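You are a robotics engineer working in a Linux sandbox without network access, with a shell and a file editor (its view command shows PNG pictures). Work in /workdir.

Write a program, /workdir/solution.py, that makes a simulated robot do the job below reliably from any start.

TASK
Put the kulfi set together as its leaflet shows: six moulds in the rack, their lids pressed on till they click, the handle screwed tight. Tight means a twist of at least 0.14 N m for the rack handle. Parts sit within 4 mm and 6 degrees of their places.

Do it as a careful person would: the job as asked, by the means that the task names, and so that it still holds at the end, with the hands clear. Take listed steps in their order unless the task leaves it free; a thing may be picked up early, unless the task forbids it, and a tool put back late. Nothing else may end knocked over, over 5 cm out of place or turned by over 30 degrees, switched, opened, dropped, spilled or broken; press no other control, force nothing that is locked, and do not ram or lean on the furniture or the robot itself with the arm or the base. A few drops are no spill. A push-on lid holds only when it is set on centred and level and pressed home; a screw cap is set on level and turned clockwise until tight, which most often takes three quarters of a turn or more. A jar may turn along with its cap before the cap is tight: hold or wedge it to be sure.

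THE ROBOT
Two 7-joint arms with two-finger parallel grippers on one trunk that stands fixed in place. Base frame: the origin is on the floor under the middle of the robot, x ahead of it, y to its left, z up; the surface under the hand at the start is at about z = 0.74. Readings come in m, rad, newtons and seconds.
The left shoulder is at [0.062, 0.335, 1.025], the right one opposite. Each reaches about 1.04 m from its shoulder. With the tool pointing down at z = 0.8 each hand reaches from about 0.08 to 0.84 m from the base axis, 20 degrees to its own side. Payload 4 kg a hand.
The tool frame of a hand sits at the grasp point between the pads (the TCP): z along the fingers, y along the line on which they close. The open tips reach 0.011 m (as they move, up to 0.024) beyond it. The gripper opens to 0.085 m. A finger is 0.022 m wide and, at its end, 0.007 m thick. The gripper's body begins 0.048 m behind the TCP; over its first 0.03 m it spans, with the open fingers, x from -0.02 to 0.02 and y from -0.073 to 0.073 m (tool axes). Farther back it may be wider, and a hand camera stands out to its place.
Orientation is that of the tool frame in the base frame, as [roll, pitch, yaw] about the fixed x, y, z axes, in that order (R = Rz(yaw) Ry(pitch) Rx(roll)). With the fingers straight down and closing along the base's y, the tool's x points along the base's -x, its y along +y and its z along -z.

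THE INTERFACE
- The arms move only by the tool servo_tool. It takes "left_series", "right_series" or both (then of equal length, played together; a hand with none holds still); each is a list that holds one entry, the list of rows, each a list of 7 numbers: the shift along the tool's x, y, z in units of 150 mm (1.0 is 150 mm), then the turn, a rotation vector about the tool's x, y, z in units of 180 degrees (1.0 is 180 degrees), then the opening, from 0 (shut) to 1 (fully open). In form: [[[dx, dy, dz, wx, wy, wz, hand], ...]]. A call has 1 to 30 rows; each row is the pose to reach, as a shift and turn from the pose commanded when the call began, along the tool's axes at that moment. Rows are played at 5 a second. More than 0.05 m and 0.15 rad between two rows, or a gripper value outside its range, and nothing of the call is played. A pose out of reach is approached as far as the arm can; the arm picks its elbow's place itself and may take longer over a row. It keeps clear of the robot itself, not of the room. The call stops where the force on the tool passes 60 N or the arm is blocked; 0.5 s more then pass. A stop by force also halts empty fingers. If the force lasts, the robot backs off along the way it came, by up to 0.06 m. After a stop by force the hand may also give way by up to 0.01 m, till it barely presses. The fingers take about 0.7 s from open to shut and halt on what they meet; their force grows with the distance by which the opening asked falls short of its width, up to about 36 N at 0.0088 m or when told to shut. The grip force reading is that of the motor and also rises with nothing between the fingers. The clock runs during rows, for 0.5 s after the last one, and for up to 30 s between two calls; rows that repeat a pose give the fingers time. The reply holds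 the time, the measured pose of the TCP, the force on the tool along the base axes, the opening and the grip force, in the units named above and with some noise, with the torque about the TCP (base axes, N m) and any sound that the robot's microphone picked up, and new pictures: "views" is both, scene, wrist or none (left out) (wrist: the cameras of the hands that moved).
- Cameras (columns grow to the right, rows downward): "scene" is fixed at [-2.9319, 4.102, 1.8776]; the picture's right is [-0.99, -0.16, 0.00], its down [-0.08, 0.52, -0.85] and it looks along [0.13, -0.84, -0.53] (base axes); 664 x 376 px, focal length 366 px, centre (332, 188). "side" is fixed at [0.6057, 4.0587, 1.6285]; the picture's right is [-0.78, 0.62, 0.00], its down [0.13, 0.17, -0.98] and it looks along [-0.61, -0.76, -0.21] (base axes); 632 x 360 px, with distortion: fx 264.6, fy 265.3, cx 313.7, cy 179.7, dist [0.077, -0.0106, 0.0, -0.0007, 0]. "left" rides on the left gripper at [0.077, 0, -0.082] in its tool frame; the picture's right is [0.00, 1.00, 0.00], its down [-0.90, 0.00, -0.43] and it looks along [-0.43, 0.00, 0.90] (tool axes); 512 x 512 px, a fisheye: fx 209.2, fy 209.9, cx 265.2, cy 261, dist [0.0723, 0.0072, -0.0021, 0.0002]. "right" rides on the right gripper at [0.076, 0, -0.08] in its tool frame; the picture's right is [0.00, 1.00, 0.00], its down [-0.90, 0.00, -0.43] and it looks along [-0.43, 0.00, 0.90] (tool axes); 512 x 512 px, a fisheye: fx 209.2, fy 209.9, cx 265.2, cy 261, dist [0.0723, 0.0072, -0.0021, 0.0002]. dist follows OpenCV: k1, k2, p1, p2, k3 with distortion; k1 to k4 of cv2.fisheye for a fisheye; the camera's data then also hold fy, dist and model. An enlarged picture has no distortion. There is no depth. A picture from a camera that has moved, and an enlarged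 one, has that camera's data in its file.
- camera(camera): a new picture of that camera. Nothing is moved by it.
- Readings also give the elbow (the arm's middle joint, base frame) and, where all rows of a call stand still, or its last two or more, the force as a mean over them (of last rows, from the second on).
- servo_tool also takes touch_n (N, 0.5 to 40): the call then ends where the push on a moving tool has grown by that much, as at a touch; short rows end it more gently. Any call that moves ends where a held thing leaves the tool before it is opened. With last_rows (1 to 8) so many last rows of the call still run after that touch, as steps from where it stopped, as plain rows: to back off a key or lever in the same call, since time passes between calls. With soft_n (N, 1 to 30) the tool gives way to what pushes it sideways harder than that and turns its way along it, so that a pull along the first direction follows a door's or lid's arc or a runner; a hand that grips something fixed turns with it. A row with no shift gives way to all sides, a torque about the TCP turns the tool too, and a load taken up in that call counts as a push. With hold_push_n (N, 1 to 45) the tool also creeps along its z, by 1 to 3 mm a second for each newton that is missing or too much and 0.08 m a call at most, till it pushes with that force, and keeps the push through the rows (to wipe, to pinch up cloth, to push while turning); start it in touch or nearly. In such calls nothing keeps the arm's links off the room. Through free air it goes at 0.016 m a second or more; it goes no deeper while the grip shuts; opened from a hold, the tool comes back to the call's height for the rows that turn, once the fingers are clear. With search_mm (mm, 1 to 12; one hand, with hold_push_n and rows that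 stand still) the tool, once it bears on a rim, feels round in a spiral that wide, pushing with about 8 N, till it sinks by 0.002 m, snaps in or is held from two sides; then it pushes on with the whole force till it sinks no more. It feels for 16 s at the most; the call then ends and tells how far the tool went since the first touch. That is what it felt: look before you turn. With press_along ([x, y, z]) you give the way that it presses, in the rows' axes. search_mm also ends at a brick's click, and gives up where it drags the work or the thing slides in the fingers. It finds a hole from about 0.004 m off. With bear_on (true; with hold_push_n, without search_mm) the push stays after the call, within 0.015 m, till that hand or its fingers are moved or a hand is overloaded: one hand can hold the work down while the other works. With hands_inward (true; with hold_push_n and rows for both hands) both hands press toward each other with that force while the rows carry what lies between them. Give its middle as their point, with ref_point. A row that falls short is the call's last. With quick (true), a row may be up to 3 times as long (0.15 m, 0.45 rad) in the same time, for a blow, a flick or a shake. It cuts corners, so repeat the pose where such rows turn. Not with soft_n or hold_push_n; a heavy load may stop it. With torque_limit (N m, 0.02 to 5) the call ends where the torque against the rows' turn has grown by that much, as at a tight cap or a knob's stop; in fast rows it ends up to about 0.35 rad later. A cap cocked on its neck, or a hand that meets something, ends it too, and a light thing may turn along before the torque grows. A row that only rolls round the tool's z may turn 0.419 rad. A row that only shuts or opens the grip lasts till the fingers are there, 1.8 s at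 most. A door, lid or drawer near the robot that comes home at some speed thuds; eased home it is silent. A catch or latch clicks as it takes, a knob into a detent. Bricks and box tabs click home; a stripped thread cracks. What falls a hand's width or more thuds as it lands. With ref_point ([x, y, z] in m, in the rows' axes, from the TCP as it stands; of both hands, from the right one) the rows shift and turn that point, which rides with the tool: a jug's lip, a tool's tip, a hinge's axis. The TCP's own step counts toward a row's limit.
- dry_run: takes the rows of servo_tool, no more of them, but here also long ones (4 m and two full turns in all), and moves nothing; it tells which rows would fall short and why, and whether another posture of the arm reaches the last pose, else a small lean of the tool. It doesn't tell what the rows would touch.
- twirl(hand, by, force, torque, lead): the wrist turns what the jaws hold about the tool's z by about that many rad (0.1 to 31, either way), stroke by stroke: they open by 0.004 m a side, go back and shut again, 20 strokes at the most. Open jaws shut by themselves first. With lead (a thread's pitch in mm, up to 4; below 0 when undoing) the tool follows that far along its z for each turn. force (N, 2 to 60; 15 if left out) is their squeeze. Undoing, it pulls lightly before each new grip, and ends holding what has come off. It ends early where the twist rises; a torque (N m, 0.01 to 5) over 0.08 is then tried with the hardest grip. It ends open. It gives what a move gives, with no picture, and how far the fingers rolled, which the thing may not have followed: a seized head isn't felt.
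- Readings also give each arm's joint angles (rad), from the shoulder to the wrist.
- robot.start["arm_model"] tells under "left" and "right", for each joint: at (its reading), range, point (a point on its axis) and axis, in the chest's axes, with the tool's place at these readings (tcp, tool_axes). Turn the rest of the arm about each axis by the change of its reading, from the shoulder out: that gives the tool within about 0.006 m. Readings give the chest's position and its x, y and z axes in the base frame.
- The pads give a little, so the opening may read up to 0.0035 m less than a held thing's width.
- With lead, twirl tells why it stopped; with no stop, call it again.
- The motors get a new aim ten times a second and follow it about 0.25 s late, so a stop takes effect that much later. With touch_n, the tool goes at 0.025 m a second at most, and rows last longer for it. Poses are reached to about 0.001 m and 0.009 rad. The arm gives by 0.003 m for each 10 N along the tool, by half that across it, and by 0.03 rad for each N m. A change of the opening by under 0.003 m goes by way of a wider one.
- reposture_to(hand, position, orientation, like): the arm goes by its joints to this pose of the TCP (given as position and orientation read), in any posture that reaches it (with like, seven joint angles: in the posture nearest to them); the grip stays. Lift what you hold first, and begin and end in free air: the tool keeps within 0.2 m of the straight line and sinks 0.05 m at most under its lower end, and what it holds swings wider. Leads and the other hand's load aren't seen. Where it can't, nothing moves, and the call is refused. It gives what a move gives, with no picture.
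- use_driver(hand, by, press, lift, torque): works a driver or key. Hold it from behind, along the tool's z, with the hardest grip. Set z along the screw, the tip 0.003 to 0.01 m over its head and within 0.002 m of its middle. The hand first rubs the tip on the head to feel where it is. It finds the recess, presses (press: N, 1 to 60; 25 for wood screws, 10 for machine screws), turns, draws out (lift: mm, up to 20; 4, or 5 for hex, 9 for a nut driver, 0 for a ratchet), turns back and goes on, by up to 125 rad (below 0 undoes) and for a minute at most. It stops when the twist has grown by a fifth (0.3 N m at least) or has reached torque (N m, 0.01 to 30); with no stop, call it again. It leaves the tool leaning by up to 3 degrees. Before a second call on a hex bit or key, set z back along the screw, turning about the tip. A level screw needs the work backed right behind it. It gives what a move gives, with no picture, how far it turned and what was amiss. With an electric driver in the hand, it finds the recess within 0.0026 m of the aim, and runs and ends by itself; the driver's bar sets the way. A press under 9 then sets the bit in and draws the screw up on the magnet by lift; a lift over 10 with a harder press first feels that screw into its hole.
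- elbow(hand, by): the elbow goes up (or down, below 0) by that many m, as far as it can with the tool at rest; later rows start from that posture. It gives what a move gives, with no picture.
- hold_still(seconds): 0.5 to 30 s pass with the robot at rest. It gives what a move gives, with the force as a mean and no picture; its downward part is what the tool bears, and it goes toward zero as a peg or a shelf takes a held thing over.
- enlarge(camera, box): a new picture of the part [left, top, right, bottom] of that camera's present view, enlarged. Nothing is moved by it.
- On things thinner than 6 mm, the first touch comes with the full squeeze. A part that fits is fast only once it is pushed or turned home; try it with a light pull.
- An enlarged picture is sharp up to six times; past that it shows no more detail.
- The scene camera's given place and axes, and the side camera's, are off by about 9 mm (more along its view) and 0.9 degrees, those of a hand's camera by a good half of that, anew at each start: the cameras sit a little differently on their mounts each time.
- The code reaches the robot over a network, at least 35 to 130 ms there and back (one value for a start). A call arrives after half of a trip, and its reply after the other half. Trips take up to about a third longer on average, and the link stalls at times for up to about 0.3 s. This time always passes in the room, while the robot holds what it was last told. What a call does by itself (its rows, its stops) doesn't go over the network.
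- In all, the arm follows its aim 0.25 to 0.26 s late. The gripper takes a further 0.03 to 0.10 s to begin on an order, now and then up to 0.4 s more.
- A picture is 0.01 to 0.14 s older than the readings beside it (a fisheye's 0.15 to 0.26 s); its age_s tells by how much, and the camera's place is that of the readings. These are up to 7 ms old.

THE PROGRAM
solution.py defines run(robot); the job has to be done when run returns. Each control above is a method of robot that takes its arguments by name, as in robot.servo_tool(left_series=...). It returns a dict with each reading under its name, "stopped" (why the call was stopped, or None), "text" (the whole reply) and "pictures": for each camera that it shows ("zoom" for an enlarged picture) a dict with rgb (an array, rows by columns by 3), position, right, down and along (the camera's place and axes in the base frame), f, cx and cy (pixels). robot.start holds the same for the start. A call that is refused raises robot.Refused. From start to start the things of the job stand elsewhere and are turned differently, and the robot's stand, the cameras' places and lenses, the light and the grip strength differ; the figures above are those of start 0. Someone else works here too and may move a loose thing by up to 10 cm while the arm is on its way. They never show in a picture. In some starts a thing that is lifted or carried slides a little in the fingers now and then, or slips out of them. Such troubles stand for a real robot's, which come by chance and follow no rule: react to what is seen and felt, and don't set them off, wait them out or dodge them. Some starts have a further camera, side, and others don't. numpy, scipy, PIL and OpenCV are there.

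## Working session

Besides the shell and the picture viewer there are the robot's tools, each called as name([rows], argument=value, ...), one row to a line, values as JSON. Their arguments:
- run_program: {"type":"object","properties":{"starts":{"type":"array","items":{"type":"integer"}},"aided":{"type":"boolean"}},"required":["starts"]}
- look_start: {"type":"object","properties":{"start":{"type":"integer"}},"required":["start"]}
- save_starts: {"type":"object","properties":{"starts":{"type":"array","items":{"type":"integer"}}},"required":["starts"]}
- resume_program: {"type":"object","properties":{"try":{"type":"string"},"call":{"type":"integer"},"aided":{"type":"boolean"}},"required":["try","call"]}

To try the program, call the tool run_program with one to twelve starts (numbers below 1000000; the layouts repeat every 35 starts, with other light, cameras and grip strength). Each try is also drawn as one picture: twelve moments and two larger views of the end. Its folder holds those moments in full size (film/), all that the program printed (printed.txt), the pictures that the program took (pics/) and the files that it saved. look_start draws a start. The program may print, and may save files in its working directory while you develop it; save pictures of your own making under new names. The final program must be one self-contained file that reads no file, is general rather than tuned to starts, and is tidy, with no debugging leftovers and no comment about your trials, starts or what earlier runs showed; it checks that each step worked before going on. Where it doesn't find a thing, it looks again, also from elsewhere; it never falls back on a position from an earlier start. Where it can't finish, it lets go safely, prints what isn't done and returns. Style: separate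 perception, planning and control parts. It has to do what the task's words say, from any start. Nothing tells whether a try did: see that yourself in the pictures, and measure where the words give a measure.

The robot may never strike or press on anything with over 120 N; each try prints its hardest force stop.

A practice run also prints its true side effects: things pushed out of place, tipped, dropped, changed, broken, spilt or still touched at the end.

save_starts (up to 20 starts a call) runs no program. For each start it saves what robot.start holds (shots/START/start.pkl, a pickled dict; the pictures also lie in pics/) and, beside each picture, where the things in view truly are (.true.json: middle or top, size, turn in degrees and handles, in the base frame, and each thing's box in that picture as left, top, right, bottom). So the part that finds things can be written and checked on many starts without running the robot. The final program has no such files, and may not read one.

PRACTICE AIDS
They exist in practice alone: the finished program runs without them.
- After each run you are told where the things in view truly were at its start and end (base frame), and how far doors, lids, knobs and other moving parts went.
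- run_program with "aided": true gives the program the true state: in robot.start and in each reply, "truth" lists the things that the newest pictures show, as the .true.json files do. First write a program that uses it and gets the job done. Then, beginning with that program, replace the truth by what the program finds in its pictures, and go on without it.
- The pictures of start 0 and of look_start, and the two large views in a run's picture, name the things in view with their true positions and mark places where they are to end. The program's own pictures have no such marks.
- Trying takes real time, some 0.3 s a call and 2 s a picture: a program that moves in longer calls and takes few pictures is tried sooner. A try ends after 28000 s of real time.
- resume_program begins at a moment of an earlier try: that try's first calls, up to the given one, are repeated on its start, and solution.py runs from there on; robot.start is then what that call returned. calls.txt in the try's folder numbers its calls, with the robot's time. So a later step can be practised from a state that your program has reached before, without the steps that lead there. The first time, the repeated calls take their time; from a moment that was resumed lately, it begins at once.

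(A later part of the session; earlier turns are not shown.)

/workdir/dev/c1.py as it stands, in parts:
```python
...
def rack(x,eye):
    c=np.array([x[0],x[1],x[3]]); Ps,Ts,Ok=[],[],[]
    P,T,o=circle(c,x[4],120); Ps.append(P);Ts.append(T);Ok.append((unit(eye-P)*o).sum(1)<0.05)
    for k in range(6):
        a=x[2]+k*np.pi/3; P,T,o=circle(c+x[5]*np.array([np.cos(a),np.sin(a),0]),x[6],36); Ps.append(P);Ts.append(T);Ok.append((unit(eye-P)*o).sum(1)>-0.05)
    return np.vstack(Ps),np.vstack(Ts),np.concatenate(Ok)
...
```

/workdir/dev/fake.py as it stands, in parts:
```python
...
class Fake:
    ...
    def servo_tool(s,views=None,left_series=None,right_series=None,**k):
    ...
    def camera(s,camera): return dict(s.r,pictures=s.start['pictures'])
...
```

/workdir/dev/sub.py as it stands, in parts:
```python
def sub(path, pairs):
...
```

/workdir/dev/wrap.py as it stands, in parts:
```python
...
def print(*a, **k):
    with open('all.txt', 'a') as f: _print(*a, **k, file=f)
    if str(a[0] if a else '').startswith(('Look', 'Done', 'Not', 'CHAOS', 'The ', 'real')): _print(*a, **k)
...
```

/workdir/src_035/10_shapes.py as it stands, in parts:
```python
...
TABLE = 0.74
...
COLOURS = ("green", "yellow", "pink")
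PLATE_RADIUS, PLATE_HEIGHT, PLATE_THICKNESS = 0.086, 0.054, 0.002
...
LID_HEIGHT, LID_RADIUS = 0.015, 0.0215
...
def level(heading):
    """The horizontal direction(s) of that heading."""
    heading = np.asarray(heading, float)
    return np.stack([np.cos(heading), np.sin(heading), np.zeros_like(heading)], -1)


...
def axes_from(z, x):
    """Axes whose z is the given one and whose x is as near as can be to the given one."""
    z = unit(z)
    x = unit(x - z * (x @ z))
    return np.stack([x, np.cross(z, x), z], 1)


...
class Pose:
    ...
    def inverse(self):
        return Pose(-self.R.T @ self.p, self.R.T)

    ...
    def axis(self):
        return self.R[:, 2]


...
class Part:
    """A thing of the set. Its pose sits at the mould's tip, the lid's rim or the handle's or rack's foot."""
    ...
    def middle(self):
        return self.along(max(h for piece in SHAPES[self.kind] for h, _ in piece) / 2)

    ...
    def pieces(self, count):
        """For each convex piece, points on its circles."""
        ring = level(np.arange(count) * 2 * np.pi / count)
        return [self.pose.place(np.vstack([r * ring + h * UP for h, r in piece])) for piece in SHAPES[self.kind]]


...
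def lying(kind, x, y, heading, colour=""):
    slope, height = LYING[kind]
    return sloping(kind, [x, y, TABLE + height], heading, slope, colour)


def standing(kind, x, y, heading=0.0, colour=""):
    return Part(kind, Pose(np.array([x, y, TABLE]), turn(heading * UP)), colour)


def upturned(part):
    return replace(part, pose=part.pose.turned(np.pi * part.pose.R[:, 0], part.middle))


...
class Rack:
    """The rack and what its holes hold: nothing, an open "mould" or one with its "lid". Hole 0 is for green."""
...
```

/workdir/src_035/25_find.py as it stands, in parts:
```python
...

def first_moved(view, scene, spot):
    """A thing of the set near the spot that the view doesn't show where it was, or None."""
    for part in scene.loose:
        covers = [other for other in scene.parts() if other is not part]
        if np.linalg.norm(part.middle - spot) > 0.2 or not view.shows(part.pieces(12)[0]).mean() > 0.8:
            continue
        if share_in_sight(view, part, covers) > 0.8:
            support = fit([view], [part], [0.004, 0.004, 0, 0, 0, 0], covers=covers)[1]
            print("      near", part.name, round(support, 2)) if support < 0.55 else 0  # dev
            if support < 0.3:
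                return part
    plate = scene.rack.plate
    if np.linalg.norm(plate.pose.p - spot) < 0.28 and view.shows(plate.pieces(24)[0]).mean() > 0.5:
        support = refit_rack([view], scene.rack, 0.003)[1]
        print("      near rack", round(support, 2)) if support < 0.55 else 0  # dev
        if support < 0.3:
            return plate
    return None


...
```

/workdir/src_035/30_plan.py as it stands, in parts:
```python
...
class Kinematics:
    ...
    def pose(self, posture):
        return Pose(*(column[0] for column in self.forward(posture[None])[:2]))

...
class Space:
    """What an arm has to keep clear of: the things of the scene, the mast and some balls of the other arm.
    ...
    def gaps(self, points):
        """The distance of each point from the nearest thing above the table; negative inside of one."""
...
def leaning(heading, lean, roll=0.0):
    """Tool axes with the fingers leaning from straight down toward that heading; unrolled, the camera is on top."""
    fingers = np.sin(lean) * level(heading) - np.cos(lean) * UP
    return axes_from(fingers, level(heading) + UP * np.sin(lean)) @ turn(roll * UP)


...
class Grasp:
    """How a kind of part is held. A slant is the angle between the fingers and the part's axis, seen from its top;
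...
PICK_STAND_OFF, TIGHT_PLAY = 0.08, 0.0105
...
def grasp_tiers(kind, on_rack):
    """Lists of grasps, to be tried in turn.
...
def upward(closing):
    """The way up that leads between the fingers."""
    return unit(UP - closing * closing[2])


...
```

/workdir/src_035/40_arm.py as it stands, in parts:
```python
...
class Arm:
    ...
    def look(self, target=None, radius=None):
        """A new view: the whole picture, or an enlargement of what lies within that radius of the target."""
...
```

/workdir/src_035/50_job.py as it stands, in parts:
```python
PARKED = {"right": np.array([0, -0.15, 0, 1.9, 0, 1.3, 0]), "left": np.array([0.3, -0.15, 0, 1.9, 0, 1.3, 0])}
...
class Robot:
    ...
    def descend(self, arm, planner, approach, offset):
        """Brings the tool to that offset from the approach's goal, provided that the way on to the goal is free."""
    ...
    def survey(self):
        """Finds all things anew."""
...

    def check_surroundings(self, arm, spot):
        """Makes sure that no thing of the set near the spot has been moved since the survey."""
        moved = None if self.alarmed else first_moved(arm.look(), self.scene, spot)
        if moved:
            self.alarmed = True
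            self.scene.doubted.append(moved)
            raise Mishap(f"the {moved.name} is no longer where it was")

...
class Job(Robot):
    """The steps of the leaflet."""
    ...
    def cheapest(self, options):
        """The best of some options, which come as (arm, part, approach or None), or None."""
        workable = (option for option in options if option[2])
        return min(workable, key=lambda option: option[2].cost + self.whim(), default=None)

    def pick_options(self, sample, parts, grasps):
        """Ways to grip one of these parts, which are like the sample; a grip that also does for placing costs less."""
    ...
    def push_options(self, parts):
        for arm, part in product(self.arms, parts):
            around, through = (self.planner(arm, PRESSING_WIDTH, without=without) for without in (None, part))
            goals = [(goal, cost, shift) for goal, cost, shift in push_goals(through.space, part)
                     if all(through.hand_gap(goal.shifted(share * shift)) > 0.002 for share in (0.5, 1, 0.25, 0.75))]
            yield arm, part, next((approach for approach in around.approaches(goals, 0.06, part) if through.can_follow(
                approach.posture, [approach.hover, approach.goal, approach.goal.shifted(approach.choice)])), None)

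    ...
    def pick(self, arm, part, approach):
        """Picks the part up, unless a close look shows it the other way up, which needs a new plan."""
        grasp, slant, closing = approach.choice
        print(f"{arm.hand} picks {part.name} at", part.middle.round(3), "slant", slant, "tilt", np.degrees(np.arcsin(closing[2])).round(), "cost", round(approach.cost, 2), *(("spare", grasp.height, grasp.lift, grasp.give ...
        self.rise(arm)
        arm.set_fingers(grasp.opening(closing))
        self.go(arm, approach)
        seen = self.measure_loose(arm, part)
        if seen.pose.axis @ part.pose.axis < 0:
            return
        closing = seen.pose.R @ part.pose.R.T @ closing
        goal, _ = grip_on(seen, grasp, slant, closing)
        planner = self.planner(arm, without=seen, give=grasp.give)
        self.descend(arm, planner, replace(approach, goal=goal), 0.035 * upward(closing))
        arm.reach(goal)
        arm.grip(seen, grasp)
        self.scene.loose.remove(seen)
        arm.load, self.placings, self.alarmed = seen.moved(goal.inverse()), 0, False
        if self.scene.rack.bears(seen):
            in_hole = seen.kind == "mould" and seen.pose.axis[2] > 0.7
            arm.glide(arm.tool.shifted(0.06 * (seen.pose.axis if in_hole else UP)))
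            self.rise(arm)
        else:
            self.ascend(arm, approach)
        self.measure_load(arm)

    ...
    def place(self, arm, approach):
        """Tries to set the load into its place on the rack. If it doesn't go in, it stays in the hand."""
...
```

```bash
cd /workdir && cat src/30_plan.py | tail -n +301; cat src/40_arm.py; cat dev/w10.py; cat dev/lib.py; cat mk.sh mkfinal.sh
```

```text
    while easy and len(chosen) < count:
        chosen.append(max(easy, key=lambda approach: min(
            approach.goal.angle_to(other.goal) + np.arccos(0.9999 * approach.goal.axis @ other.goal.axis)
            + 3 * np.linalg.norm(approach.goal.p - other.goal.p) for other in chosen)))
    return chosen


@dataclass(frozen=True)
class Grasp:
    """How a kind of part is held. A slant is the angle between the fingers and the part's axis, seen from its top;
    with a negative one the hand is rolled over, so that its camera is below. Each slant comes with a cost.
    The fingers open by the play beyond the part's width, stay higher than usual by the lift,
    and may nudge other parts aside by the give."""
    height: float
    width: float
    stand_off: float
    slants: dict
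    play: float = 0.02
    lift: float = 0.0
    give: float = 0.0

    def opening(self, closing=EAST):
        """How far the fingers open; less where they close along a sloping line and so come nearer to the table."""
        return self.width + (self.play if abs(closing[2]) < 0.1 else TIGHT_PLAY)

    @property
    def ajar(self):
        return self.width + 0.009


GRASPS = {
    "mould": Grasp(height=0.076, width=0.0337, stand_off=0.0,
                   slants={48: 2, 56: 1.5, 64: 0, 72: 0, 80: 0.1, 90: 0.2, 100: 0.3, 110: 0.5, 120: 0.8, 132: 1.2,
                           -56: 0.6, -72: 0.6, -90: 0.7, -105: 0.9, -120: 1.3}),
    "lid": Grasp(height=0.0075, width=0.0426, stand_off=0.08,
                 slants={0: 0, 10: 0, 20: 0.1, 28: 0.2, 36: 0.3, 45: 0.5, 132: 1, 180: 6,
                         -15: 0.6, -30: 0.8, -45: 1, -132: 1.5}),
    "handle": Grasp(height=0.074, width=0.0315, stand_off=0.10,
                    slants={0: 0, 10: 0, 20: 0.1, 28: 0.2, 36: 0.3, 45: 0.5, 56: 0.8, 68: 1.2, 80: 1.5, 95: 2,
                            110: 2, 125: 2, -15: 0.6, -30: 0.8, -56: 1.3, -110: 2.5}),
}
# Other places where a part can be held, as (height, width).
THIN_PLACES = {"mould": [(0.05, 0.030), (0.035, 0.0255), (0.02, 0.021)], "lid": [], "handle": [(0.038, 0.0115)]}
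# The last stretch into a part's place, which leads straight down.
DROP_IN = {"mould": 0.065, "lid": 0.02, "handle": 0.045}
PICK_STAND_OFF, TIGHT_PLAY = 0.08, 0.0105
PRESSING_WIDTH, PRESSING_GAP, RUN_UP = 0.002, 0.005, 0.02
HOME_SPOT = (0.5, -0.1)    # where both hands work best


def grasp_tiers(kind, on_rack):
    """Lists of grasps, to be tried in turn.

    After the usual one come those for a part that is hemmed in: with the fingers opened less, less deep, or across
    a thinner place. On the rack they may at last brush the moulds, which have some play.
    """
    usual = GRASPS[kind]
    across = {slant: cost + 1 for slant, cost in usual.slants.items() if abs(abs(slant) - 90) < 23}
    thin = [replace(usual, height=height, width=width, slants=across) for height, width in THIN_PLACES[kind]]
    spare = [replace(grasp, play=TIGHT_PLAY, lift=lift) for grasp in [usual, *thin] for lift in (0, 0.004, 0.008)]
    return [[usual], spare] + [[replace(grasp, give=give) for grasp in spare] for give in (0.004, 0.008) if on_rack]


def places_for(rack, part):
    """Where on the rack a part may go, as (place, cost, hole); far holes are filled first."""
    if part.kind == "handle":
        return [(rack.seat("handle"), 0, None)]
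    free = "" if part.kind == "mould" else "mould"
    seats = [(rack.seat(part.kind, hole), hole) for hole, content in enumerate(rack.holes) if content == free]
    return [(seat, 8 * (rack.plate.pose.p[0] - seat.pose.p[0]), hole) for seat, hole in seats if seat.name == part.name]


def resting_places(space, part):
    """Free places near the robot where a part can be put down to be gripped anew, as (place, cost)."""
    spots = np.array(list(product(np.arange(0.38, 0.63, 0.02), np.arange(-0.30, 0.13, 0.02), [TABLE])))
    gaps = np.linalg.norm(spots[:, None, :2] - space.posts[:, :2], axis=2) - space.posts[:, 2]
    costs = 0.1 / (gaps.min(1) - 0.045).clip(0.001, 0.06) + 2 * np.linalg.norm(spots[:, :2] - HOME_SPOT, axis=1)
    for _ in range(4):
        (x, y, _), cost = spots[costs.argmin()], costs.min()
        costs[np.linalg.norm(spots[:, :2] - [x, y], axis=1) < 0.07] = np.inf
        if cost < 20 and part.kind != "mould":
            yield standing(part.kind, x, y, colour=part.colour), cost
        if cost < 20 and part.kind == "lid":
            yield upturned(standing(part.kind, x, y, colour=part.colour)), cost + 9
        for swing in np.radians([-80, -40, 0, 40, 80]) if cost < 20 else []:
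            yield lying(part.kind, x, y, np.pi + swing, part.colour), cost + 3 + 0.2 * abs(swing)


def upward(closing):
    """The way up that leads between the fingers."""
    return unit(UP - closing * closing[2])


def grip_on(part, grasp, slant, closing):
    """The tool's pose for gripping the part along that line, and how far it is raised to keep off what lies beneath."""
    axes = axes_from(part.pose.axis, np.cross(closing, part.pose.axis)) @ leaning(0.0, np.radians(slant))
    tool = Pose(part.along(grasp.height) - 0.013 * axes[:, 2], axes)
    tips = [[x, side * (width / 2 + 0.008), fingertip(width)]
            for x, side, width in product((-0.011, 0.011), (-1, 1), (grasp.width, grasp.opening(closing)))]
    raised = max(grasp.lift, TABLE + 0.0015 - tool.place(tips)[:, 2].min()) / upward(closing)[2]
    return tool.shifted(raised * upward(closing)), raised


def closing_lines(part):
    """The lines across a part along which the fingers may close."""
    if abs(part.pose.axis[2]) > 0.7:
        return level(SPINS) @ part.pose.R.T
    spins = np.radians(np.add.outer([0, 180], [0, 10, 17, -10, -17]).ravel())
    return level(spins) @ axes_from(part.pose.axis, np.cross(part.pose.axis, UP)).T


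def pick_goals(part, grasp, least_dip=0.6):
    """Goals for gripping a part with fingers that dip at least so much; the choice is (grasp, slant, closing line)."""
    for (slant, cost), closing in product(grasp.slants.items(), closing_lines(part)):
        tool, raised = grip_on(part, grasp, slant, closing)
        if tool.axis[2] < -least_dip:
            yield tool, cost + 3 * abs(closing[2]) + (raised / 0.009) ** 2, (grasp, slant, closing)


def load_at(part, slant):
    """A part as it is held at that slant, in the tool frame."""
    upright = replace(part, pose=Pose(UP))
    return upright.moved(grip_on(upright, GRASPS[part.kind], slant, NORTH)[0].inverse())


def tool_for(load, place):
    """The tool's pose that brings a load, given in the tool frame, to a place."""
    return place.pose @ load.pose.inverse()


def place_goals(load, places):
    """Goals for places that come as (part, cost, choice); the load may be spun about its axis."""
    for (place, cost, choice), spin in product(places, SPINS):
        tool = tool_for(load, replace(place, pose=place.pose @ Pose(np.zeros(3), turn(spin * UP))))
        if tool.axis[2] < -0.1:
            yield tool, cost, choice


def corrected(goal, load, place):
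    """The pose nearest to the goal that brings the load to the place."""
    axes = axes_from(place.pose.axis, goal.R @ load.pose.R[:, 0])
    return tool_for(load, replace(place, pose=Pose(place.pose.p, axes)))


def fingertips_over(point, heading, lean):
    """The tool's pose with the lower edge of the shut fingertips just over a point."""
    axes = leaning(heading, lean)
    return Pose(point + PRESSING_GAP * UP - axes @ [-0.011 * np.sign(lean), 0, fingertip(PRESSING_WIDTH)], axes)


def press_goals(lid):
    """Goals from which the fingertips can press on the middle of a lid."""
    for heading, lean in product(SPINS, np.radians([0, 15, 30, 45])):
        yield fingertips_over(lid.along(LID_HEIGHT), heading, lean), 3 * lean, None


def push_goals(space, part):
    """Goals from which the fingertips can push a part into the open; the choice is their shift."""
    points = np.vstack(part.pieces(12))
    for way, length in product(level(SPINS + heading_of(part.pose.axis)), (0.04, 0.08)):
        gaps = space.gaps(points + np.linspace(0, length, 9)[:, None, None] * way).min(1)
        if gaps.min() < gaps[0] - 0.004 or gaps[-1] < gaps[0] + 0.004:
            continue
        behind = part.middle - (((part.middle - points) @ way).max() + RUN_UP) * way - 0.012 * UP
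        cost = 60 * max(0, 0.05 - gaps[-1]) + 5 * np.linalg.norm((part.middle + length * way)[:2] - HOME_SPOT)
        headings = SPINS[::2] + heading_of(way)
        for aside, heading, lean in product((0, -0.006, 0.006, -0.012, 0.012), headings, (0, 0.3, 0.6)):
            start = np.maximum(behind + aside * np.cross(UP, way), [-np.inf, -np.inf, TABLE])
            yield fingertips_over(start, heading, lean), cost + 50 * abs(aside) + lean, (length + RUN_UP) * way


def holding_goals(rack):
    """Goals from which the fingertips can hold the plate's rim down between two moulds, well clear of the handle."""
    for gap, skew, lean in product(range(6), (-0.3, -0.15, 0, 0.15, 0.3), np.radians([42, 50, 58, 66])):
        outward = rack.plate.pose.R @ unit(hole_offset(gap + 0.5))
        point = rack.plate.along(PLATE_HEIGHT) + (PLATE_RADIUS - 0.008) * outward
        yield fingertips_over(point, heading_of(-outward) + skew, lean), abs(skew) - 1.5 * lean, None


def spaced(start, end, step):
    """Even steps of at most that size, from just after the start to the end."""
    return np.linspace(start, end, int(abs(end - start) / step) + 2)[1:]


def screwed(pose, handle, angle):
    """A pose carried along by the handle as that is screwed in by an angle."""
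    return pose.turned(-angle * UP, handle.pose.p).shifted(-UP * THREAD_LENGTH * angle / THREAD_ANGLE)


def plan_stroke(planner, handle):
    """The approach to the grip from which the handle can best be turned; its choice is (slant, closing line, sweep)."""
    grasp, strokes = GRASPS["handle"], []
    for slant in (0, 8, 16, 24, 32, 40):
        for approach in planner.approaches(pick_goals(handle, replace(grasp, slants={slant: 0})), grasp.stand_off):
            q, good = planner.follow(approach.posture[None], [approach.lookout, approach.hover, approach.goal])
            sweep = 0
            while good[0] and sweep < 3.1:
                q, good = planner.follow(q, [screwed(approach.goal, handle, sweep + more) for more in (0, 0.2)])
                good &= planner.strain(q) < planner.strain(approach.posture[None]) + 1.0
                sweep += 0.2 * good[0]
            if sweep > 0.7:
                choice = (*approach.choice[1:], sweep - 0.2)
                strokes.append(replace(approach, choice=choice, cost=approach.cost + 5 / sweep))
        if any(stroke.choice[2] > 2.3 for stroke in strokes):
            break
    return min(strokes, key=lambda stroke: stroke.cost, default=None)


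# ======================================================================================
# Control
# ======================================================================================

class Mishap(Exception):
    """A step didn't go as planned."""


class Refusal(Mishap):
    """The robot refused a call, and nothing has moved."""


class Arm:
    """One arm with its readings, its camera and its load: a part, given in the tool frame and held by some grasp."""

    def __init__(self, robot, hand):
        self.robot, self.hand = robot, hand
        self.kinematics = Kinematics(robot.start["arm_model"][hand], np.array(robot.start["chest position"]))
        self.mount, self.load, self.grasp, self.opening = np.zeros(6), None, None, 1.0
        self.read(robot.start)
        self.lens = robot.start["pictures"][hand]
        self.first_view = View(self.lens, self.mount, self.tool, self.width)
        self.camera, self.table = self.tool.inverse() @ self.first_view.camera, self.first_view.table

    def read(self, reply):
        def reading(name):
            return np.array(reply[f"{self.hand}_{name}"])

        self.tool = Pose(reading("position"), Rotation.from_euler("xyz", reading("orientation")).as_matrix())
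        self.posture, self.width = reading("joint angles"), float(reading("grip_width"))
        self.force, self.torque = reading("wrist_force"), reading("wrist_torque")

    def call(self, control, **arguments):
        try:
            reply = getattr(self.robot, control)(**arguments)
        except self.robot.Refused as refusal:
            raise Refusal(f"{control} was refused: {refusal}") from None
        if f"{self.hand}_position" in reply:
            self.read(reply)
        if self.load and self.width < 0.6 * self.grasp.width:
            lost, self.load = self.load, None
            raise Mishap(f"the {lost.name} slipped out of the {self.hand} hand")
        return reply

    def play(self, poses, **options):
        """Moves the tool through these poses, five of them a second."""
        steps = [self.tool.inverse() @ pose for pose in poses]
        rows = [np.r_[step.p / 0.15, Rotation.from_matrix(step.R).as_rotvec() / np.pi, self.opening].tolist()
                for step in steps]
        return self.call("servo_tool", **{f"{self.hand}_series": [rows]}, views="none", **options)

    def glide(self, goal, step=0.025, **options):
        """Moves the tool straight to the goal and lets it come to rest."""
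        count = min(29, int(max(np.linalg.norm(goal.p - self.tool.p) / step, self.tool.angle_to(goal) / 0.12)) + 1)
        return self.play([self.tool.toward(goal, k / count) for k in [*range(1, count + 1), count]], **options)

    def reach(self, goal):
        """Glides to a goal that should be free."""
        if self.glide(goal, touch_n=7)["stopped"] and np.linalg.norm(goal.p - self.tool.p) > 0.002:
            raise Mishap(f"the {self.hand} hand met something on its way")

    def press(self, goal, force):
        """Moves slowly toward the goal till the push has grown by that force. Tells whether a snap was heard."""
        return "snap" in str(self.glide(goal, step=0.002, touch_n=force).get("heard"))

    def bear_down(self, force, **options):
        """Lets the tool creep straight down till it pushes with that force."""
        return self.play([self.tool] * 8, hold_push_n=force, press_along=(-UP @ self.tool.R).tolist(), **options)

    def twist_about(self, part):
        """The mean torque with which an upright part resists being turned clockwise."""
        torques = []
        for _ in range(3):
            self.call("hold_still", seconds=0.5)
            torques.append(self.torque + np.cross(self.tool.p - part.pose.p, self.force))
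        return float(np.mean(torques, axis=0)[2])

    def set_fingers(self, width):
        self.opening = float(min(1, width / 0.085))
        return self.play([self.tool] * 2)

    def grip(self, part, grasp):
        """Shuts the fingers on a part and checks that it is between them."""
        self.grasp = grasp
        self.set_fingers(0)
        if abs(self.width - grasp.width) > 0.004:
            found = self.width
            self.set_fingers(grasp.opening())
            raise Mishap(f"the {self.hand} fingers shut to {found:.3f} m, which doesn't fit the {part.name}")

    def release(self):
        self.load = None
        self.set_fingers(self.grasp.ajar)

    def held(self):
        """The load, in the base frame."""
        return self.load.moved(self.tool)

    def swing(self, posture):
        """Moves the joints straight to a posture; in shorter legs if the robot finds no way."""
        pose = self.kinematics.pose(posture)
        try:
            reply = self.call("reposture_to", hand=self.hand, position=pose.p.tolist(),
                              orientation=Rotation.from_matrix(pose.R).as_euler("xyz").tolist(), like=posture.tolist())
        except Refusal:
            if np.abs(posture - self.posture).max() < 0.5:
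                raise
            print("   refused", self.posture.round(2), posture.round(2))  # dev
            self.swing((self.posture + posture) / 2)
            return self.swing(posture)
        if reply["stopped"] or np.linalg.norm(pose.p - self.tool.p) > 0.02:
            raise Mishap(f"the {self.hand} arm was stopped on its way: {reply['stopped']}")

    def look(self, target=None, radius=None):
        """A new view: the whole picture, or an enlargement of what lies within that radius of the target."""
        if target is None:
            picture = self.call("camera", camera=self.hand)["pictures"][self.hand]
        else:
            local = (self.tool @ self.camera).inverse().place(target)
            half = np.clip(self.lens["f"] * np.arctan(radius / np.linalg.norm(local)), 40, 150)
            middle = project(self.lens, local).clip(half, self.lens["rgb"].shape[0] - 1 - half)
            box = [int(edge) for edge in (*(middle - half), *(middle + half))]
            picture = self.call("enlarge", camera=self.hand, box=box)["pictures"]["zoom"]
        return View(picture, self.mount, self.tool, self.width, None if target is None else self.table, self.load)


exec(open('/workdir/dev/rp.py').read())
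R=Replay('034_start34',34); job=R.job
rack=find_rack([a.first_view for a in job.arms],Rack(standing("rack", 0, 0, np.pi / 2)))
plate,V1=R.calibrate('right',(5,9,13,17),rack.plate)
plate,V2=R.calibrate('left',(22,26,31,36),plate)
ims=[]
def show(v,l): w=View(v.picture,v.mount,v.tool,v.width,v.table); ims.append(draw(w,outline(w,[l.moved(v.tool)])[0]))
l0=load_at(standing('lid',0,0,colour='green'),10)
v=R.view(312,'right',0.0426,l0); l0=refit_load(v); show(v,l0)
for n in (317,351,410):
    t=time.time(); v=R.view(n,'right',0.0426,l0); l=refit_load(v); show(v,l); print(n,time.time()-t,np.degrees(l.pose.angle_to(l0.pose)))
lid=standing('lid',0.833,-0.442,colour='yellow'); h=standing('handle',0.808,-0.364)
for n in (582,637,705,774,843,994):
    v=R.view(n,'right',0.0626); p,s=seek_nearby([v],lid,[h]); print(n,p.middle,p.pose.axis[2],s); ims.append(draw(v,outline(v,[p],[h])[0]))
mosaic(ims,4,330)
sc=job.scene; sc.rack=Rack(plate,('lid','lid','mould','lid','mould','mould'))
for a in job.arms: a.posture=PARKED[a.hand]
for nums,n in (((640,643,646,650,653,656),705),((777,780,783,787,790,794),843)):
    V=[R.view(k,width=0.0626 if i<3 else 0.085) for i,k in enumerate(nums)]
    sc.wall=find_wall(V); sc.leaflet=find_leaflet(V); sc.loose=[]
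    wanted=missing(sc,[]); t=time.time(); found=find_on_table(V,sc,wanted); sc.loose,c=likeliest(found,sc,wanted); sc.clutter=find_clutter(V,sc)
    print(sc.wall,time.time()-t,[(p.name,p.middle.round(4),round(s,2)) for p,s in found if 'yellow' in p.name],len(sc.clutter))
    lid=[p for p in sc.loose if p.name=='yellow lid'][0]
    for sb in (0,4,4):
        job.setbacks=sb
        o=job.cheapest(job.pick_options(lid,[lid],[GRASPS['lid']])); a=o[2]; pl=job.planner(o[0],GRASPS['lid'].opening(),without=lid)
        print(round(a.cost,2),a.choice[1:],a.goal.axis,'gap',pl.hand_gap(a.goal),'blind',pl.blindness(a.lookout,lid),'direct',pl.can_follow(a.posture,[a.hover,a.goal.shifted(0.035*UP),a.goal]))
import glob,pickle,sys,json,time,os
import numpy as np
np.set_printoptions(precision=4,suppress=True,linewidth=170)
sys.path.insert(0,'/workdir/dev')
from sheet import sheet
for _f in sorted(glob.glob('/workdir/src/*.py')):
    exec(compile(open(_f).read(),_f,'exec'))
def mkview(r,hand,mount=np.zeros(6),key=None):
    pics=r['pictures']; pic=pics[key] if key else pics.get('zoom') or pics[hand]
    return View(pic,np.asarray(mount),Pose(np.array(r[hand+'_position']),Rotation.from_euler('xyz',r[hand+'_orientation']).as_matrix()),r[hand+'_grip_width'])
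def draw(v,P,col=(0,0,255),im=None,k=1,text=None):
    if im is None: im=cv2.resize(v.picture['rgb'][...,::-1],None,fx=k,fy=k,interpolation=cv2.INTER_CUBIC).copy()
    for u in (v.project(P)+.5)*k-.5:
        if np.all(np.abs(u)<5000): cv2.circle(im,(int(u[0]*16),int(u[1]*16)),12,col,-1,cv2.LINE_AA,4)
    if text: cv2.putText(im,text,(4,16),0,0.55,(0,255,255),1,cv2.LINE_AA)
    return im
def truth_of(s):
    T={}
    for f in glob.glob(f'/workdir/shots/{s}/pics/*.true.json'):
        for t in json.load(open(f))['things']: T[(t['name'],tuple(t['centre']))]=t
    return list(T.values())
def start_views(s):
    st=pickle.load(open(f'/workdir/shots/{s}/start.pkl','rb')); return [mkview(st,h) for h in HANDS]
def load_log(d):
    import glob
    d=d if os.path.isdir(d) else glob.glob(f'/workdir/runs/{d}')[0]
    L=pickle.load(open(d+'/log.pkl','rb'))
    L=[l[:3] for l in L]; last={}
    for n,a,r in L:
        if isinstance(r,dict):
            for k,v in last.items(): r.setdefault(k,v)
            last={k:v for k,v in r.items() if k.startswith(('left_','right_'))}
    for n,a,r in L:
        if isinstance(r,dict):
            for p in (r.get('pictures') or {}).values(): p['rgb']=cv2.imdecode(np.frombuffer(p['rgb'],np.uint8),1)
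    return L
def load_survey(d):
    V,M,w=pickle.load(open(glob.glob(f'/workdir/runs/{d}')[0]+'/survey.pkl','rb'))
    L=load_log(d); hands=[a['camera'] for n,a,r in L if n=='camera'][-len(V):]
    return [View(p,M[HANDS.index(h)],Pose(tp,tR),wd) for (p,tp,tR,wd),h in zip(V,hands)],w
def spies(L,name,has='',part=slice(None)):
    memo={}
    def back(x):
        if isinstance(x,tuple) and x and isinstance(x[0],str) and x[0]=='view':
            key=(x[1],x[2].tobytes())
            if key not in memo: memo[key]=back1(x)
            return memo[key]
        return back1(x)
    def back1(x):
        if isinstance(x,tuple) and x and isinstance(x[0],str):
            if x[0]=='view':
                n,a,r=L[x[1]]; pics=r['pictures']; pic=pics.get('zoom') or pics[a.get('camera') or min(HANDS,key=lambda h:np.linalg.norm(np.array(r[h+'_position'])-x[5]))]
                v=View(pic,x[2],Pose(x[5],x[6]),x[7],x[3],back(x[4])); v.index=x[1]; return v
            if x[0]=='part': return Part(x[1],Pose(x[2],x[3]),x[4])
            if x[0]=='rack': return Rack(back(x[1]),x[2],0.0 if isinstance(x[3],tuple) else x[3])
            if x[0]=='scene': return Scene(x[1],x[2] and Pose(*x[2]),back(x[3]),back(x[4]),clutter=x[5])
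        if isinstance(x,list): return [back(y) for y in x]
        return x
    return [(back(r[0]),back(r[1])) for r in [r for n,a,r in L if n=='spy' and a==name and has in str(r[1])][part]]
def mosaic(ims,cols=4,size=400,out='dev/a.png'):
    ims=[cv2.resize(i,(size,size),interpolation=cv2.INTER_AREA) for i in ims]
    ims+=[np.zeros_like(ims[0])]*(-len(ims)%cols)
    cv2.imwrite('/workdir/'+out,np.vstack([np.hstack(ims[i:i+cols]) for i in range(0,len(ims),cols)]))
#!/bin/bash
# development build: sources plus the logging wrapper
cat src/*.py dev/wrap.py > solution.py && python -m py_compile solution.py && wc -l solution.py
#!/bin/bash
cat src/*.py | grep -v '# dev$' > solution.py && python -m py_compile solution.py && wc -l solution.py
```

```bash
cd /workdir && cat > solution.py <<'E'
import numpy as np
from scipy.spatial.transform import Rotation
def run(robot):
    def show(tag):
        r=robot.camera(camera='right')
        print(tag,[(t['name'],t.get('centre')) for t in r.get('truth',[]) if 'green' in t['name']] if isinstance(r.get('truth'),list) else str(r.get('truth'))[:600])
    s=robot.start; R=Rotation.from_euler('xyz',s['right_orientation']).as_matrix()
    print(s['right_position'],R.round(2),s['right_grip_width'])
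    show('35 above')
    op=0.0626/0.085
    for k in range(5):
        d=(np.array([0,0,-0.007])@R/0.15).tolist()
        r=robot.servo_tool(right_series=[[d+[0,0,0,op]]*2],touch_n=7,views='none'); print(r['right_position'],r['right_wrist_force'],r['stopped']); show(f'down {k}')
    for o in (0,op):
        r=robot.servo_tool(right_series=[[[0]*6+[o]]*2],views='none'); print(r['right_grip_width'],r['right_wrist_force']); show(f'grip {o}')
    d=(np.array([0,0,0.04])@R/0.15).tolist()
    r=robot.servo_tool(right_series=[[d+[0,0,0,op]]*2],views='none'); show('up')
E
cat dev/w14.py; cat dev/wrap.py; cat dev/sub.py
```

```text
from lib import *
from fake import Fake
from multiprocessing import Pool
S=pickle.load(open('layouts.pkl','rb'))
def make(seed):
    rng=np.random.default_rng(seed); n=list(S)[seed%len(S)]; s=S[n]
    job=Job(Fake(n)); sc=job.scene
    for a in job.arms: a.posture=PARKED[a.hand]
    sc.wall=s['wall']; sc.leaflet=Pose(*s['lf'])
    parts=[standing('handle',*c[:2]) if 'handle' in k else standing('lid',*c[:2],colour=k.split()[0]) for k,c in s['things'] if 'lid' in k or 'handle' in k]
    part=parts[rng.integers(len(parts))]; others=[p for p in parts if p is not part]
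    sc.rack=Rack(Part('rack',Pose(*s['rack']))); sc.loose=others
    sp=Space(sc,np.zeros((0,4)))
    for _ in range(100):
        m=part.moved(Pose(rng.uniform(0.04,0.1)*level(rng.uniform(0,6.28))))
        if sp.gaps(np.vstack(m.pieces(16))*[1,1,0]+[0,0,TABLE-0.05]).min()>0.012 and sp.gaps(np.vstack(m.pieces(16))).min()>0.005: break
    stage=COLOURS.index(m.colour) if m.colour else 3
    sc.rack=replace(sc.rack,holes=tuple('lid' if h%3<stage or h==stage else 'mould' for h in range(6)))
    sc.loose=[m]+[p for p in others if p.kind=='handle' or COLOURS.index(p.colour)>stage]
    return n,job,m
def one(seed):
    n,job,m=make(seed)
    for k,grasps in enumerate(grasp_tiers(m.kind,False)):
        if job.cheapest(job.pick_options(m,[m],grasps)): return seed,f'pick{k}'
    res='push' if job.cheapest(job.push_options([m])) else 'NONE'
    keep=job.scene.loose; job.scene.loose=[m]
    alone=any(job.cheapest(job.pick_options(m,[m],g)) for g in grasp_tiers(m.kind,False))
    sc=job.scene
    print(seed,n,res,'alone' if alone else '-',m.name,m.middle.round(3),'wall',round(m.middle[1]-sc.wall,3),'leaflet',sc.leaflet.inverse().place(m.middle)[:2].round(3),'rack',(m.middle-sc.rack.plate.pose.p)[:2].round(3),[(p.name,(p.middle-m.middle)[:2].round(3).tolist()) for p in keep if p is not m and np.linalg.norm(p.middle-m.middle)<0.13],flush=True)
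    return seed,res
if __name__=='__main__':
    import collections
    with Pool(2) as P: R=P.map(one,eval(sys.argv[1]),4)
    print(collections.Counter(r for _,r in R))


# ---- development only
_run = run
_print = print
def print(*a, **k):
    with open('all.txt', 'a') as f: _print(*a, **k, file=f)
    if str(a[0] if a else '').startswith(('Look', 'Done', 'Not', 'CHAOS', 'The ', 'real')): _print(*a, **k)
def run(robot):
    import pickle, time
    np.set_printoptions(precision=4, suppress=True, linewidth=170)
    log = []
    def pack(r):
        r = dict(r)
        if r.get('pictures'):
            r['pictures'] = {k: dict(p, rgb=cv2.imencode('.png', p['rgb'])[1].tobytes()) for k, p in r['pictures'].items() if k not in ('scene', 'side')}
        return r
    class Proxy:
        start, Refused = robot.start, robot.Refused
        def __getattr__(self, name):
            def call(**a):
                try: r = getattr(robot, name)(**a)
                except robot.Refused as e:
                    log.append((name, a, str(e))); raise
                pics = r.get('pictures') or {}
                pic = pics.get('zoom') or pics.get(a.get('camera')); keep.append(pic)
                log.append((name, a, pack(r), id(pic))); return r
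            return call
    def spy(name):
        f = globals()[name]
        def plain(x):
            if isinstance(x, View): return ('view', next(i for i in range(len(log) - 1, -1, -1) if log[i][3:] == (id(x.picture),)) if x.picture.get('rgb') is not None and any(l[3:] == (id(x.picture),) for l in log) else 0, x.mount, x.table, plain(x.load), x.tool.p, x.tool.R, x.width)
            if isinstance(x, Part): return ('part', x.kind, x.pose.p, x.pose.R, x.colour)
            if isinstance(x, Rack): return ('rack', plain(x.plate), x.holes, x.turned)
            if isinstance(x, Scene): return ('scene', x.wall, x.leaflet and (x.leaflet.p, x.leaflet.R), plain(x.rack), plain(x.loose), x.clutter)
            if isinstance(x, (list, tuple)): return [plain(y) for y in x]
            return x
        def g(*a):
            before = plain(a); r = f(*a); log.append(('spy', name, (before, plain(r)))); return r
        globals()[name] = g
    keep = []
    for name in ('refit', 'refit_load', 'refit_rack', 'refit_seat', 'find_rack', 'find_on_table', 'calibrate', 'find_on_rack'): spy(name)
    log.append(('start', {}, pack(robot.start)))
    t0 = time.time(); c0 = time.process_time()
    try: _run(Proxy())
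    finally:
        pickle.dump(log, open('log.pkl', 'wb')); print('real %.0f s, cpu %.0f s, %d MB' % (time.time() - t0, time.process_time() - c0, __import__('resource').getrusage(0).ru_maxrss / 1000))
def sub(path, pairs):
    s=open(path).read()
    for a,b in pairs:
        if isinstance(a,tuple):
            i=s.index(a[0]); j=s.index(a[1],i) if a[1] else len(s); s=s[:i]+b+s[j:]
        else:
            assert a in s,a
            s=s.replace(a,b)
    open(path,'w').write(s)
```

resume_program(try="036_start8030", call=258, aided=true)

```text
start 8030: the program ran to its end; ended at 528 s after 17 calls; force stops 0; side effects: none; picture: runs/037_start8030/film.png
truly, at the start (base frame, m): kulfi rack middle [0.578, -0.147, 0.773], turned -90.0 degrees; kulfi mould middle [0.515, 0.091, 0.752], turned 178.0 degrees; kulfi mould middle [0.447, -0.274, 0.752], turned -34.0 degrees; kulfi mould middle [0.615, 0.069, 0.752], turned 161.0 degrees; kulfi mould middle [0.588, -0.298, 0.752], turned -18.0 degrees; kulfi mould middle [0.721, -0.051, 0.752], turned 140.0 degrees; kulfi mould middle [0.685, -0.345, 0.752], turned -6.0 degrees; green mould lid middle [0.792, 0.101, 0.747], turned 72.0 degrees; yellow mould lid middle [0.784, -0.266, 0.747], turned 54.0 degrees; pink mould lid middle [0.528, -0.013, 0.747], turned 48.0 degrees; green mould lid middle [0.498, -0.438, 0.747], turned 107.0 degrees; yellow mould lid middle [0.311, 0.022, 0.747], turned 134.0 degrees; pink mould lid middle [0.417, -0.15, 0.747], turned 73.0 degrees; rack handle middle [0.717, -0.196, 0.783], turned -108.0 degrees
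truly, at the end (base frame, m): kulfi rack middle [0.578, -0.147, 0.773], turned -90.0 degrees; kulfi mould middle [0.579, -0.089, 0.787], turned -90.0 degrees; kulfi mould middle [0.628, -0.176, 0.787], turned 60.0 degrees; kulfi mould middle [0.628, -0.119, 0.787], turned -75.0 degrees; kulfi mould middle [0.528, -0.117, 0.787], turned -28.0 degrees; kulfi mould middle [0.578, -0.206, 0.787], turned 14.0 degrees; kulfi mould middle [0.527, -0.176, 0.787], turned 15.0 degrees; green mould lid middle [0.579, -0.089, 0.829], turned 58.0 degrees; yellow mould lid middle [0.784, -0.266, 0.747], turned 54.0 degrees; pink mould lid middle [0.528, -0.013, 0.747], turned 48.0 degrees; green mould lid middle [0.448, -0.42, 0.762], turned 74.0 degrees; yellow mould lid middle [0.311, 0.022, 0.747], turned 134.0 degrees; pink mould lid middle [0.417, -0.15, 0.747], turned 73.0 degrees; rack handle middle [0.717, -0.196, 0.783], turned -108.0 degrees; pan support middle [0.595, 0.38, 0.766], turned -90.0 degrees
[0.4984, -0.4356, 0.8002] [[ 0.26  0.96 -0.07]
 [ 0.93 -0.27 -0.25]
 [-0.26 -0.   -0.96]] 0.0623
35 above [('green mould lid', [0.579, -0.089, 0.829]), ('green mould lid', [0.439, -0.422, 0.747])]
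[0.4992, -0.4359, 0.7936] [0.5, 0.0, -0.1] None
down 0 [('green mould lid', [0.579, -0.089, 0.829]), ('green mould lid', [0.439, -0.422, 0.747])]
[0.4992, -0.4358, 0.7864] [-0.4, 0.2, -0.6] None
down 1 [('green mould lid', [0.579, -0.089, 0.829]), ('green mould lid', [0.439, -0.422, 0.747])]
[0.4987, -0.4355, 0.78] [0.3, 0.2, -0.3] None
down 2 [('green mould lid', [0.579, -0.089, 0.829]), ('green mould lid', [0.439, -0.422, 0.747])]
[0.4989, -0.4353, 0.7727] [0.2, -0.5, 0.2] None
down 3 [('green mould lid', [0.579, -0.089, 0.829]), ('green mould lid', [0.439, -0.422, 0.747])]
[0.5001, -0.4355, 0.7683] [0.2, -0.1, 3.5] None
down 4 [('green mould lid', [0.579, -0.089, 0.829]), ('green mould lid', [0.439, -0.422, 0.748])]
0.0002 [-0.1, -1.0, 0.4]
grip 0 [('green mould lid', [0.579, -0.089, 0.829]), ('green mould lid', [0.466, -0.427, 0.762])]
0.0624 [0.0, -0.2, -0.1]
grip 0.7364705882352941 [('green mould lid', [0.579, -0.089, 0.829]), ('green mould lid', [0.449, -0.419, 0.761])]
up [('green mould lid', [0.579, -0.089, 0.829]), ('green mould lid', [0.448, -0.42, 0.762])]
```

```bash
cd /workdir && ./mkfinal.sh; ls runs/037_start8030/pics | tr '\n' ' '; python - <<'E'
import glob,cv2,numpy as np
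fs=sorted(glob.glob('/workdir/runs/037_start8030/pics/*right.png'))
ims=[cv2.resize(cv2.imread(f),(400,400)) for f in fs]
ims=[ims[i] for i in (1,-4,-3,-1)]
cv2.imwrite('/workdir/dev/a.png',np.hstack(ims))
E
```

```text
2165 solution.py
301_right.json 301_right.png 303_right.json 303_right.png 305_right.json 305_right.png 307_right.json 307_right.png 309_right.json 309_right.png 311_right.json 311_right.png 313_right.json 313_right.png 316_right.json 316_right.png 318_right.json 318_right.png 
```

View /workdir/dev/a.png

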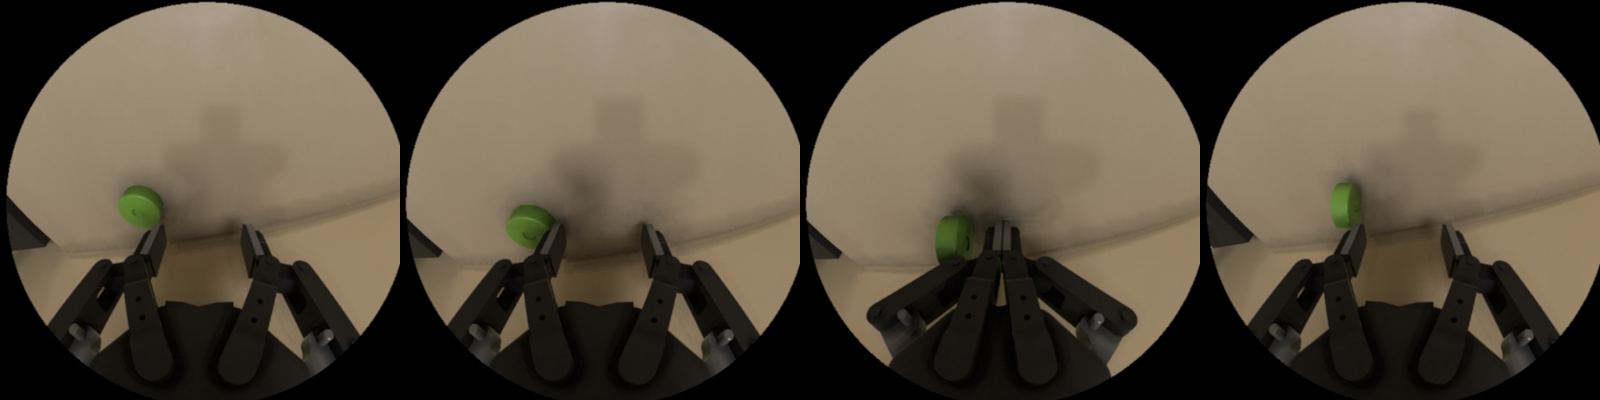

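```bash
cd /workdir && cat > dev/ed.py <<'E'
from sub import sub
sub('/workdir/src/25_find.py',[
('''def first_moved(view, scene, spot):
    """A thing of the set near the spot that the view doesn't show where it was, or None."""''',
'''def first_moved(view, scene, spot, radius):
    """A thing of the set within that radius of the spot that the view doesn't show where it was, or None."""'''),
('np.linalg.norm(part.middle - spot) > 0.2 or','np.linalg.norm(part.middle - spot) > radius or'),
('np.linalg.norm(plate.pose.p - spot) < 0.28 and','np.linalg.norm(plate.pose.p - spot) < radius + PLATE_RADIUS and'),
('''print("      near", part.name, round(support, 2)) if support < 0.55 else 0''','''print("      near" if radius > 0.1 else "      last", part.name, round(support, 2)) if support < 0.55 or radius < 0.1 else 0'''),
])
sub('/workdir/src/50_job.py',[
('''    def check_surroundings(self, arm, spot):
        """Makes sure that no thing of the set near the spot has been moved since the survey."""
        moved = None if self.alarmed else first_moved(arm.look(), self.scene, spot)''',
'''    def check_surroundings(self, arm, spot, radius=0.2):
        """Makes sure that no thing of the set near the spot has been moved since it was last seen."""
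        moved = None if self.alarmed else first_moved(arm.look(), self.scene, spot, radius)'''),
('''        self.descend(arm, planner, replace(approach, goal=goal), 0.035 * upward(closing))
''','''        self.descend(arm, planner, replace(approach, goal=goal), 0.035 * upward(closing))
        self.check_surroundings(arm, seen.middle, 0.02)
'''),
])
sub('/workdir/src/30_plan.py',[
('''    and may nudge other parts aside by the give."""''','''    and may nudge other parts aside by the give. Endwise they close along the axis, and slants count from above."""'''),
('''    give: float = 0.0

    def opening''','''    give: float = 0.0
    endwise: bool = False

    def opening'''),
('''THIN_PLACES = {"mould": [(0.05, 0.030), (0.035, 0.0255), (0.02, 0.021)], "lid": [], "handle": [(0.038, 0.0115)]}''',
'''THIN_PLACES = {"mould": [(0.05, 0.030), (0.035, 0.0255), (0.02, 0.021)], "lid": [], "handle": [(0.038, 0.0115)]}
LID_BY_FACES = Grasp(height=LID_HEIGHT / 2, width=0.0145, stand_off=0.08, endwise=True,
                     slants={0: 1, 15: 1, 30: 1.2, 45: 1.5, -15: 1.5, -30: 1.8})'''),
('''    spare = [replace(grasp, play=TIGHT_PLAY''','''    thin += [LID_BY_FACES] * (kind == "lid")
    spare = [replace(grasp, play=TIGHT_PLAY'''),
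('''    axes = axes_from(part.pose.axis, np.cross(closing, part.pose.axis)) @ leaning(0.0, np.radians(slant))''',
'''    top = upward(closing) if grasp.endwise else part.pose.axis
    axes = axes_from(top, np.cross(closing, top)) @ leaning(0.0, np.radians(slant))'''),
('''def closing_lines(part):
    """The lines across a part along which the fingers may close."""
''','''def closing_lines(part, grasp):
    """The lines through a part along which the fingers may close."""
    if grasp.endwise:
        return [part.pose.axis, -part.pose.axis] if abs(part.pose.axis[2]) < 0.7 else []
'''),
('closing_lines(part)):','closing_lines(part, grasp)):'),
])
E
(cd dev && python ed.py); grep -n "closing_lines" dev/*.py | head -3
cat > dev/w16.py <<'E'
from lib import *
from fake import Fake
from multiprocessing import Pool
S=pickle.load(open('layouts.pkl','rb'))
def make(seed,mode):
    rng=np.random.default_rng(seed); n=list(S)[seed%len(S)]; s=S[n]
    job=Job(Fake(n)); sc=job.scene
    for a in job.arms: a.posture=PARKED[a.hand]
    sc.wall=s['wall']; sc.leaflet=Pose(*s['lf'])
    parts=[standing('handle',*c[:2]) if 'handle' in k else standing('lid',*c[:2],colour=k.split()[0]) for k,c in s['things'] if 'lid' in k or 'handle' in k]
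    cand=[p for p in parts if (p.kind=='handle')==(mode=='handle')]
    part=cand[rng.integers(len(cand))]; others=[p for p in parts if p is not part]
    sc.rack=Rack(Part('rack',Pose(*s['rack']))); sc.loose=others
    sp=Space(sc,np.zeros((0,4)))
    for _ in range(1000):
        x,y,_=part.middle+rng.uniform(0.0,0.15)*level(rng.uniform(0,6.28)); h=rng.uniform(0,6.28)
        if mode=='edge' or mode=='handle': m=lying(part.kind,x,y,h,part.colour)
        elif mode=='up': m=upturned(standing('lid',x,y,colour=part.colour))
        else: m=standing('lid',x,y,colour=part.colour)
        if x>0.25 and sp.gaps(np.vstack(m.pieces(16))*[1,1,0]+[0,0,TABLE]).min()>0.000 and sp.gaps(np.vstack(m.pieces(16))).min()>0.000: break
    stage=COLOURS.index(m.colour) if m.colour else 3
    sc.rack=replace(sc.rack,holes=tuple('lid' if h%3<stage or h==stage else 'mould' for h in range(6)))
    sc.loose=[m]+[p for p in others if p.kind=='handle' or COLOURS.index(p.colour)>stage]
    return n,job,m
def one(arg):
    seed,mode=arg
    n,job,m=make(seed,mode)
    for k,grasps in enumerate(grasp_tiers(m.kind,False)):
        o=job.cheapest(job.pick_options(m,[m],grasps))
        if o: return mode,f'pick{k}'+'E'*o[2].choice[0].endwise
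    res='push' if job.cheapest(job.push_options([m])) else 'NONE'
    sc=job.scene
    if res=='NONE': print(seed,n,mode,res,m.name,m.middle.round(3),m.pose.axis.round(1),'wall',round(m.middle[1]-sc.wall,3),'leaflet',sc.leaflet.inverse().place(m.middle)[:2].round(3),'rack',(m.middle-sc.rack.plate.pose.p)[:2].round(3),[(p.name,(p.middle-m.middle)[:2].round(3).tolist()) for p in sc.loose if p is not m and np.linalg.norm(p.middle-m.middle)<0.13],flush=True)
    return mode,res
if __name__=='__main__':
    import collections
    with Pool(2) as P: R=P.map(one,list(product(eval(sys.argv[1]),sys.argv[2:])),4)
    print(sorted(collections.Counter(R).items()))
E
cd dev; nproc; time timeout 560 python w16.py "range(100)" edge up flat handle
```

```text
dev/ed.py:40:('''def closing_lines(part):
dev/ed.py:42:''','''def closing_lines(part, grasp):
dev/ed.py:47:('closing_lines(part)):','closing_lines(part, grasp)):'),
2
5 9 handle NONE handle [ 0.845 -0.495  0.755] [-1.  -0.1  0. ] wall 0.043 leaflet [ 0.066 -0.464] rack [ 0.276 -0.316] []multiprocessing.pool.RemoteTraceback: 
"""
Traceback (most recent call last):
  File "/workdir/dev/w16.py", line 29, in one
    o=job.cheapest(job.pick_options(m,[m],grasps))
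  File "/workdir/src/50_job.py", line 224, in cheapest
    return min(workable, key=lambda option: option[2].cost + self.whim(), default=None)
  File "/workdir/src/50_job.py", line 223, in <genexpr>
    workable = (option for option in options if option[2])
                                     ^^^^^^^
  File "/workdir/src/50_job.py", line 233, in pick_options
    grasp = replace(grasp, slants={slant: cost + extra[slant] for slant, cost in grasp.slants.items()})
                                                 ~~~~~^^^^^^^
KeyError: 15
"""

The above exception was the direct cause of the following exception:

Traceback (most recent call last):
  File "/workdir/dev/w16.py", line 37, in <module>
    with Pool(2) as P: R=P.map(one,list(product(eval(sys.argv[1]),sys.argv[2:])),4)
                         ~~~~~^^^^^^^^^^^^^^^^^^^^^^^^^^^^^^^^^^^^^^^^^^^^^^^^^^^^^
KeyError: 15

real	2m16.175s
user	4m23.635s
sys	0m1.410s
```

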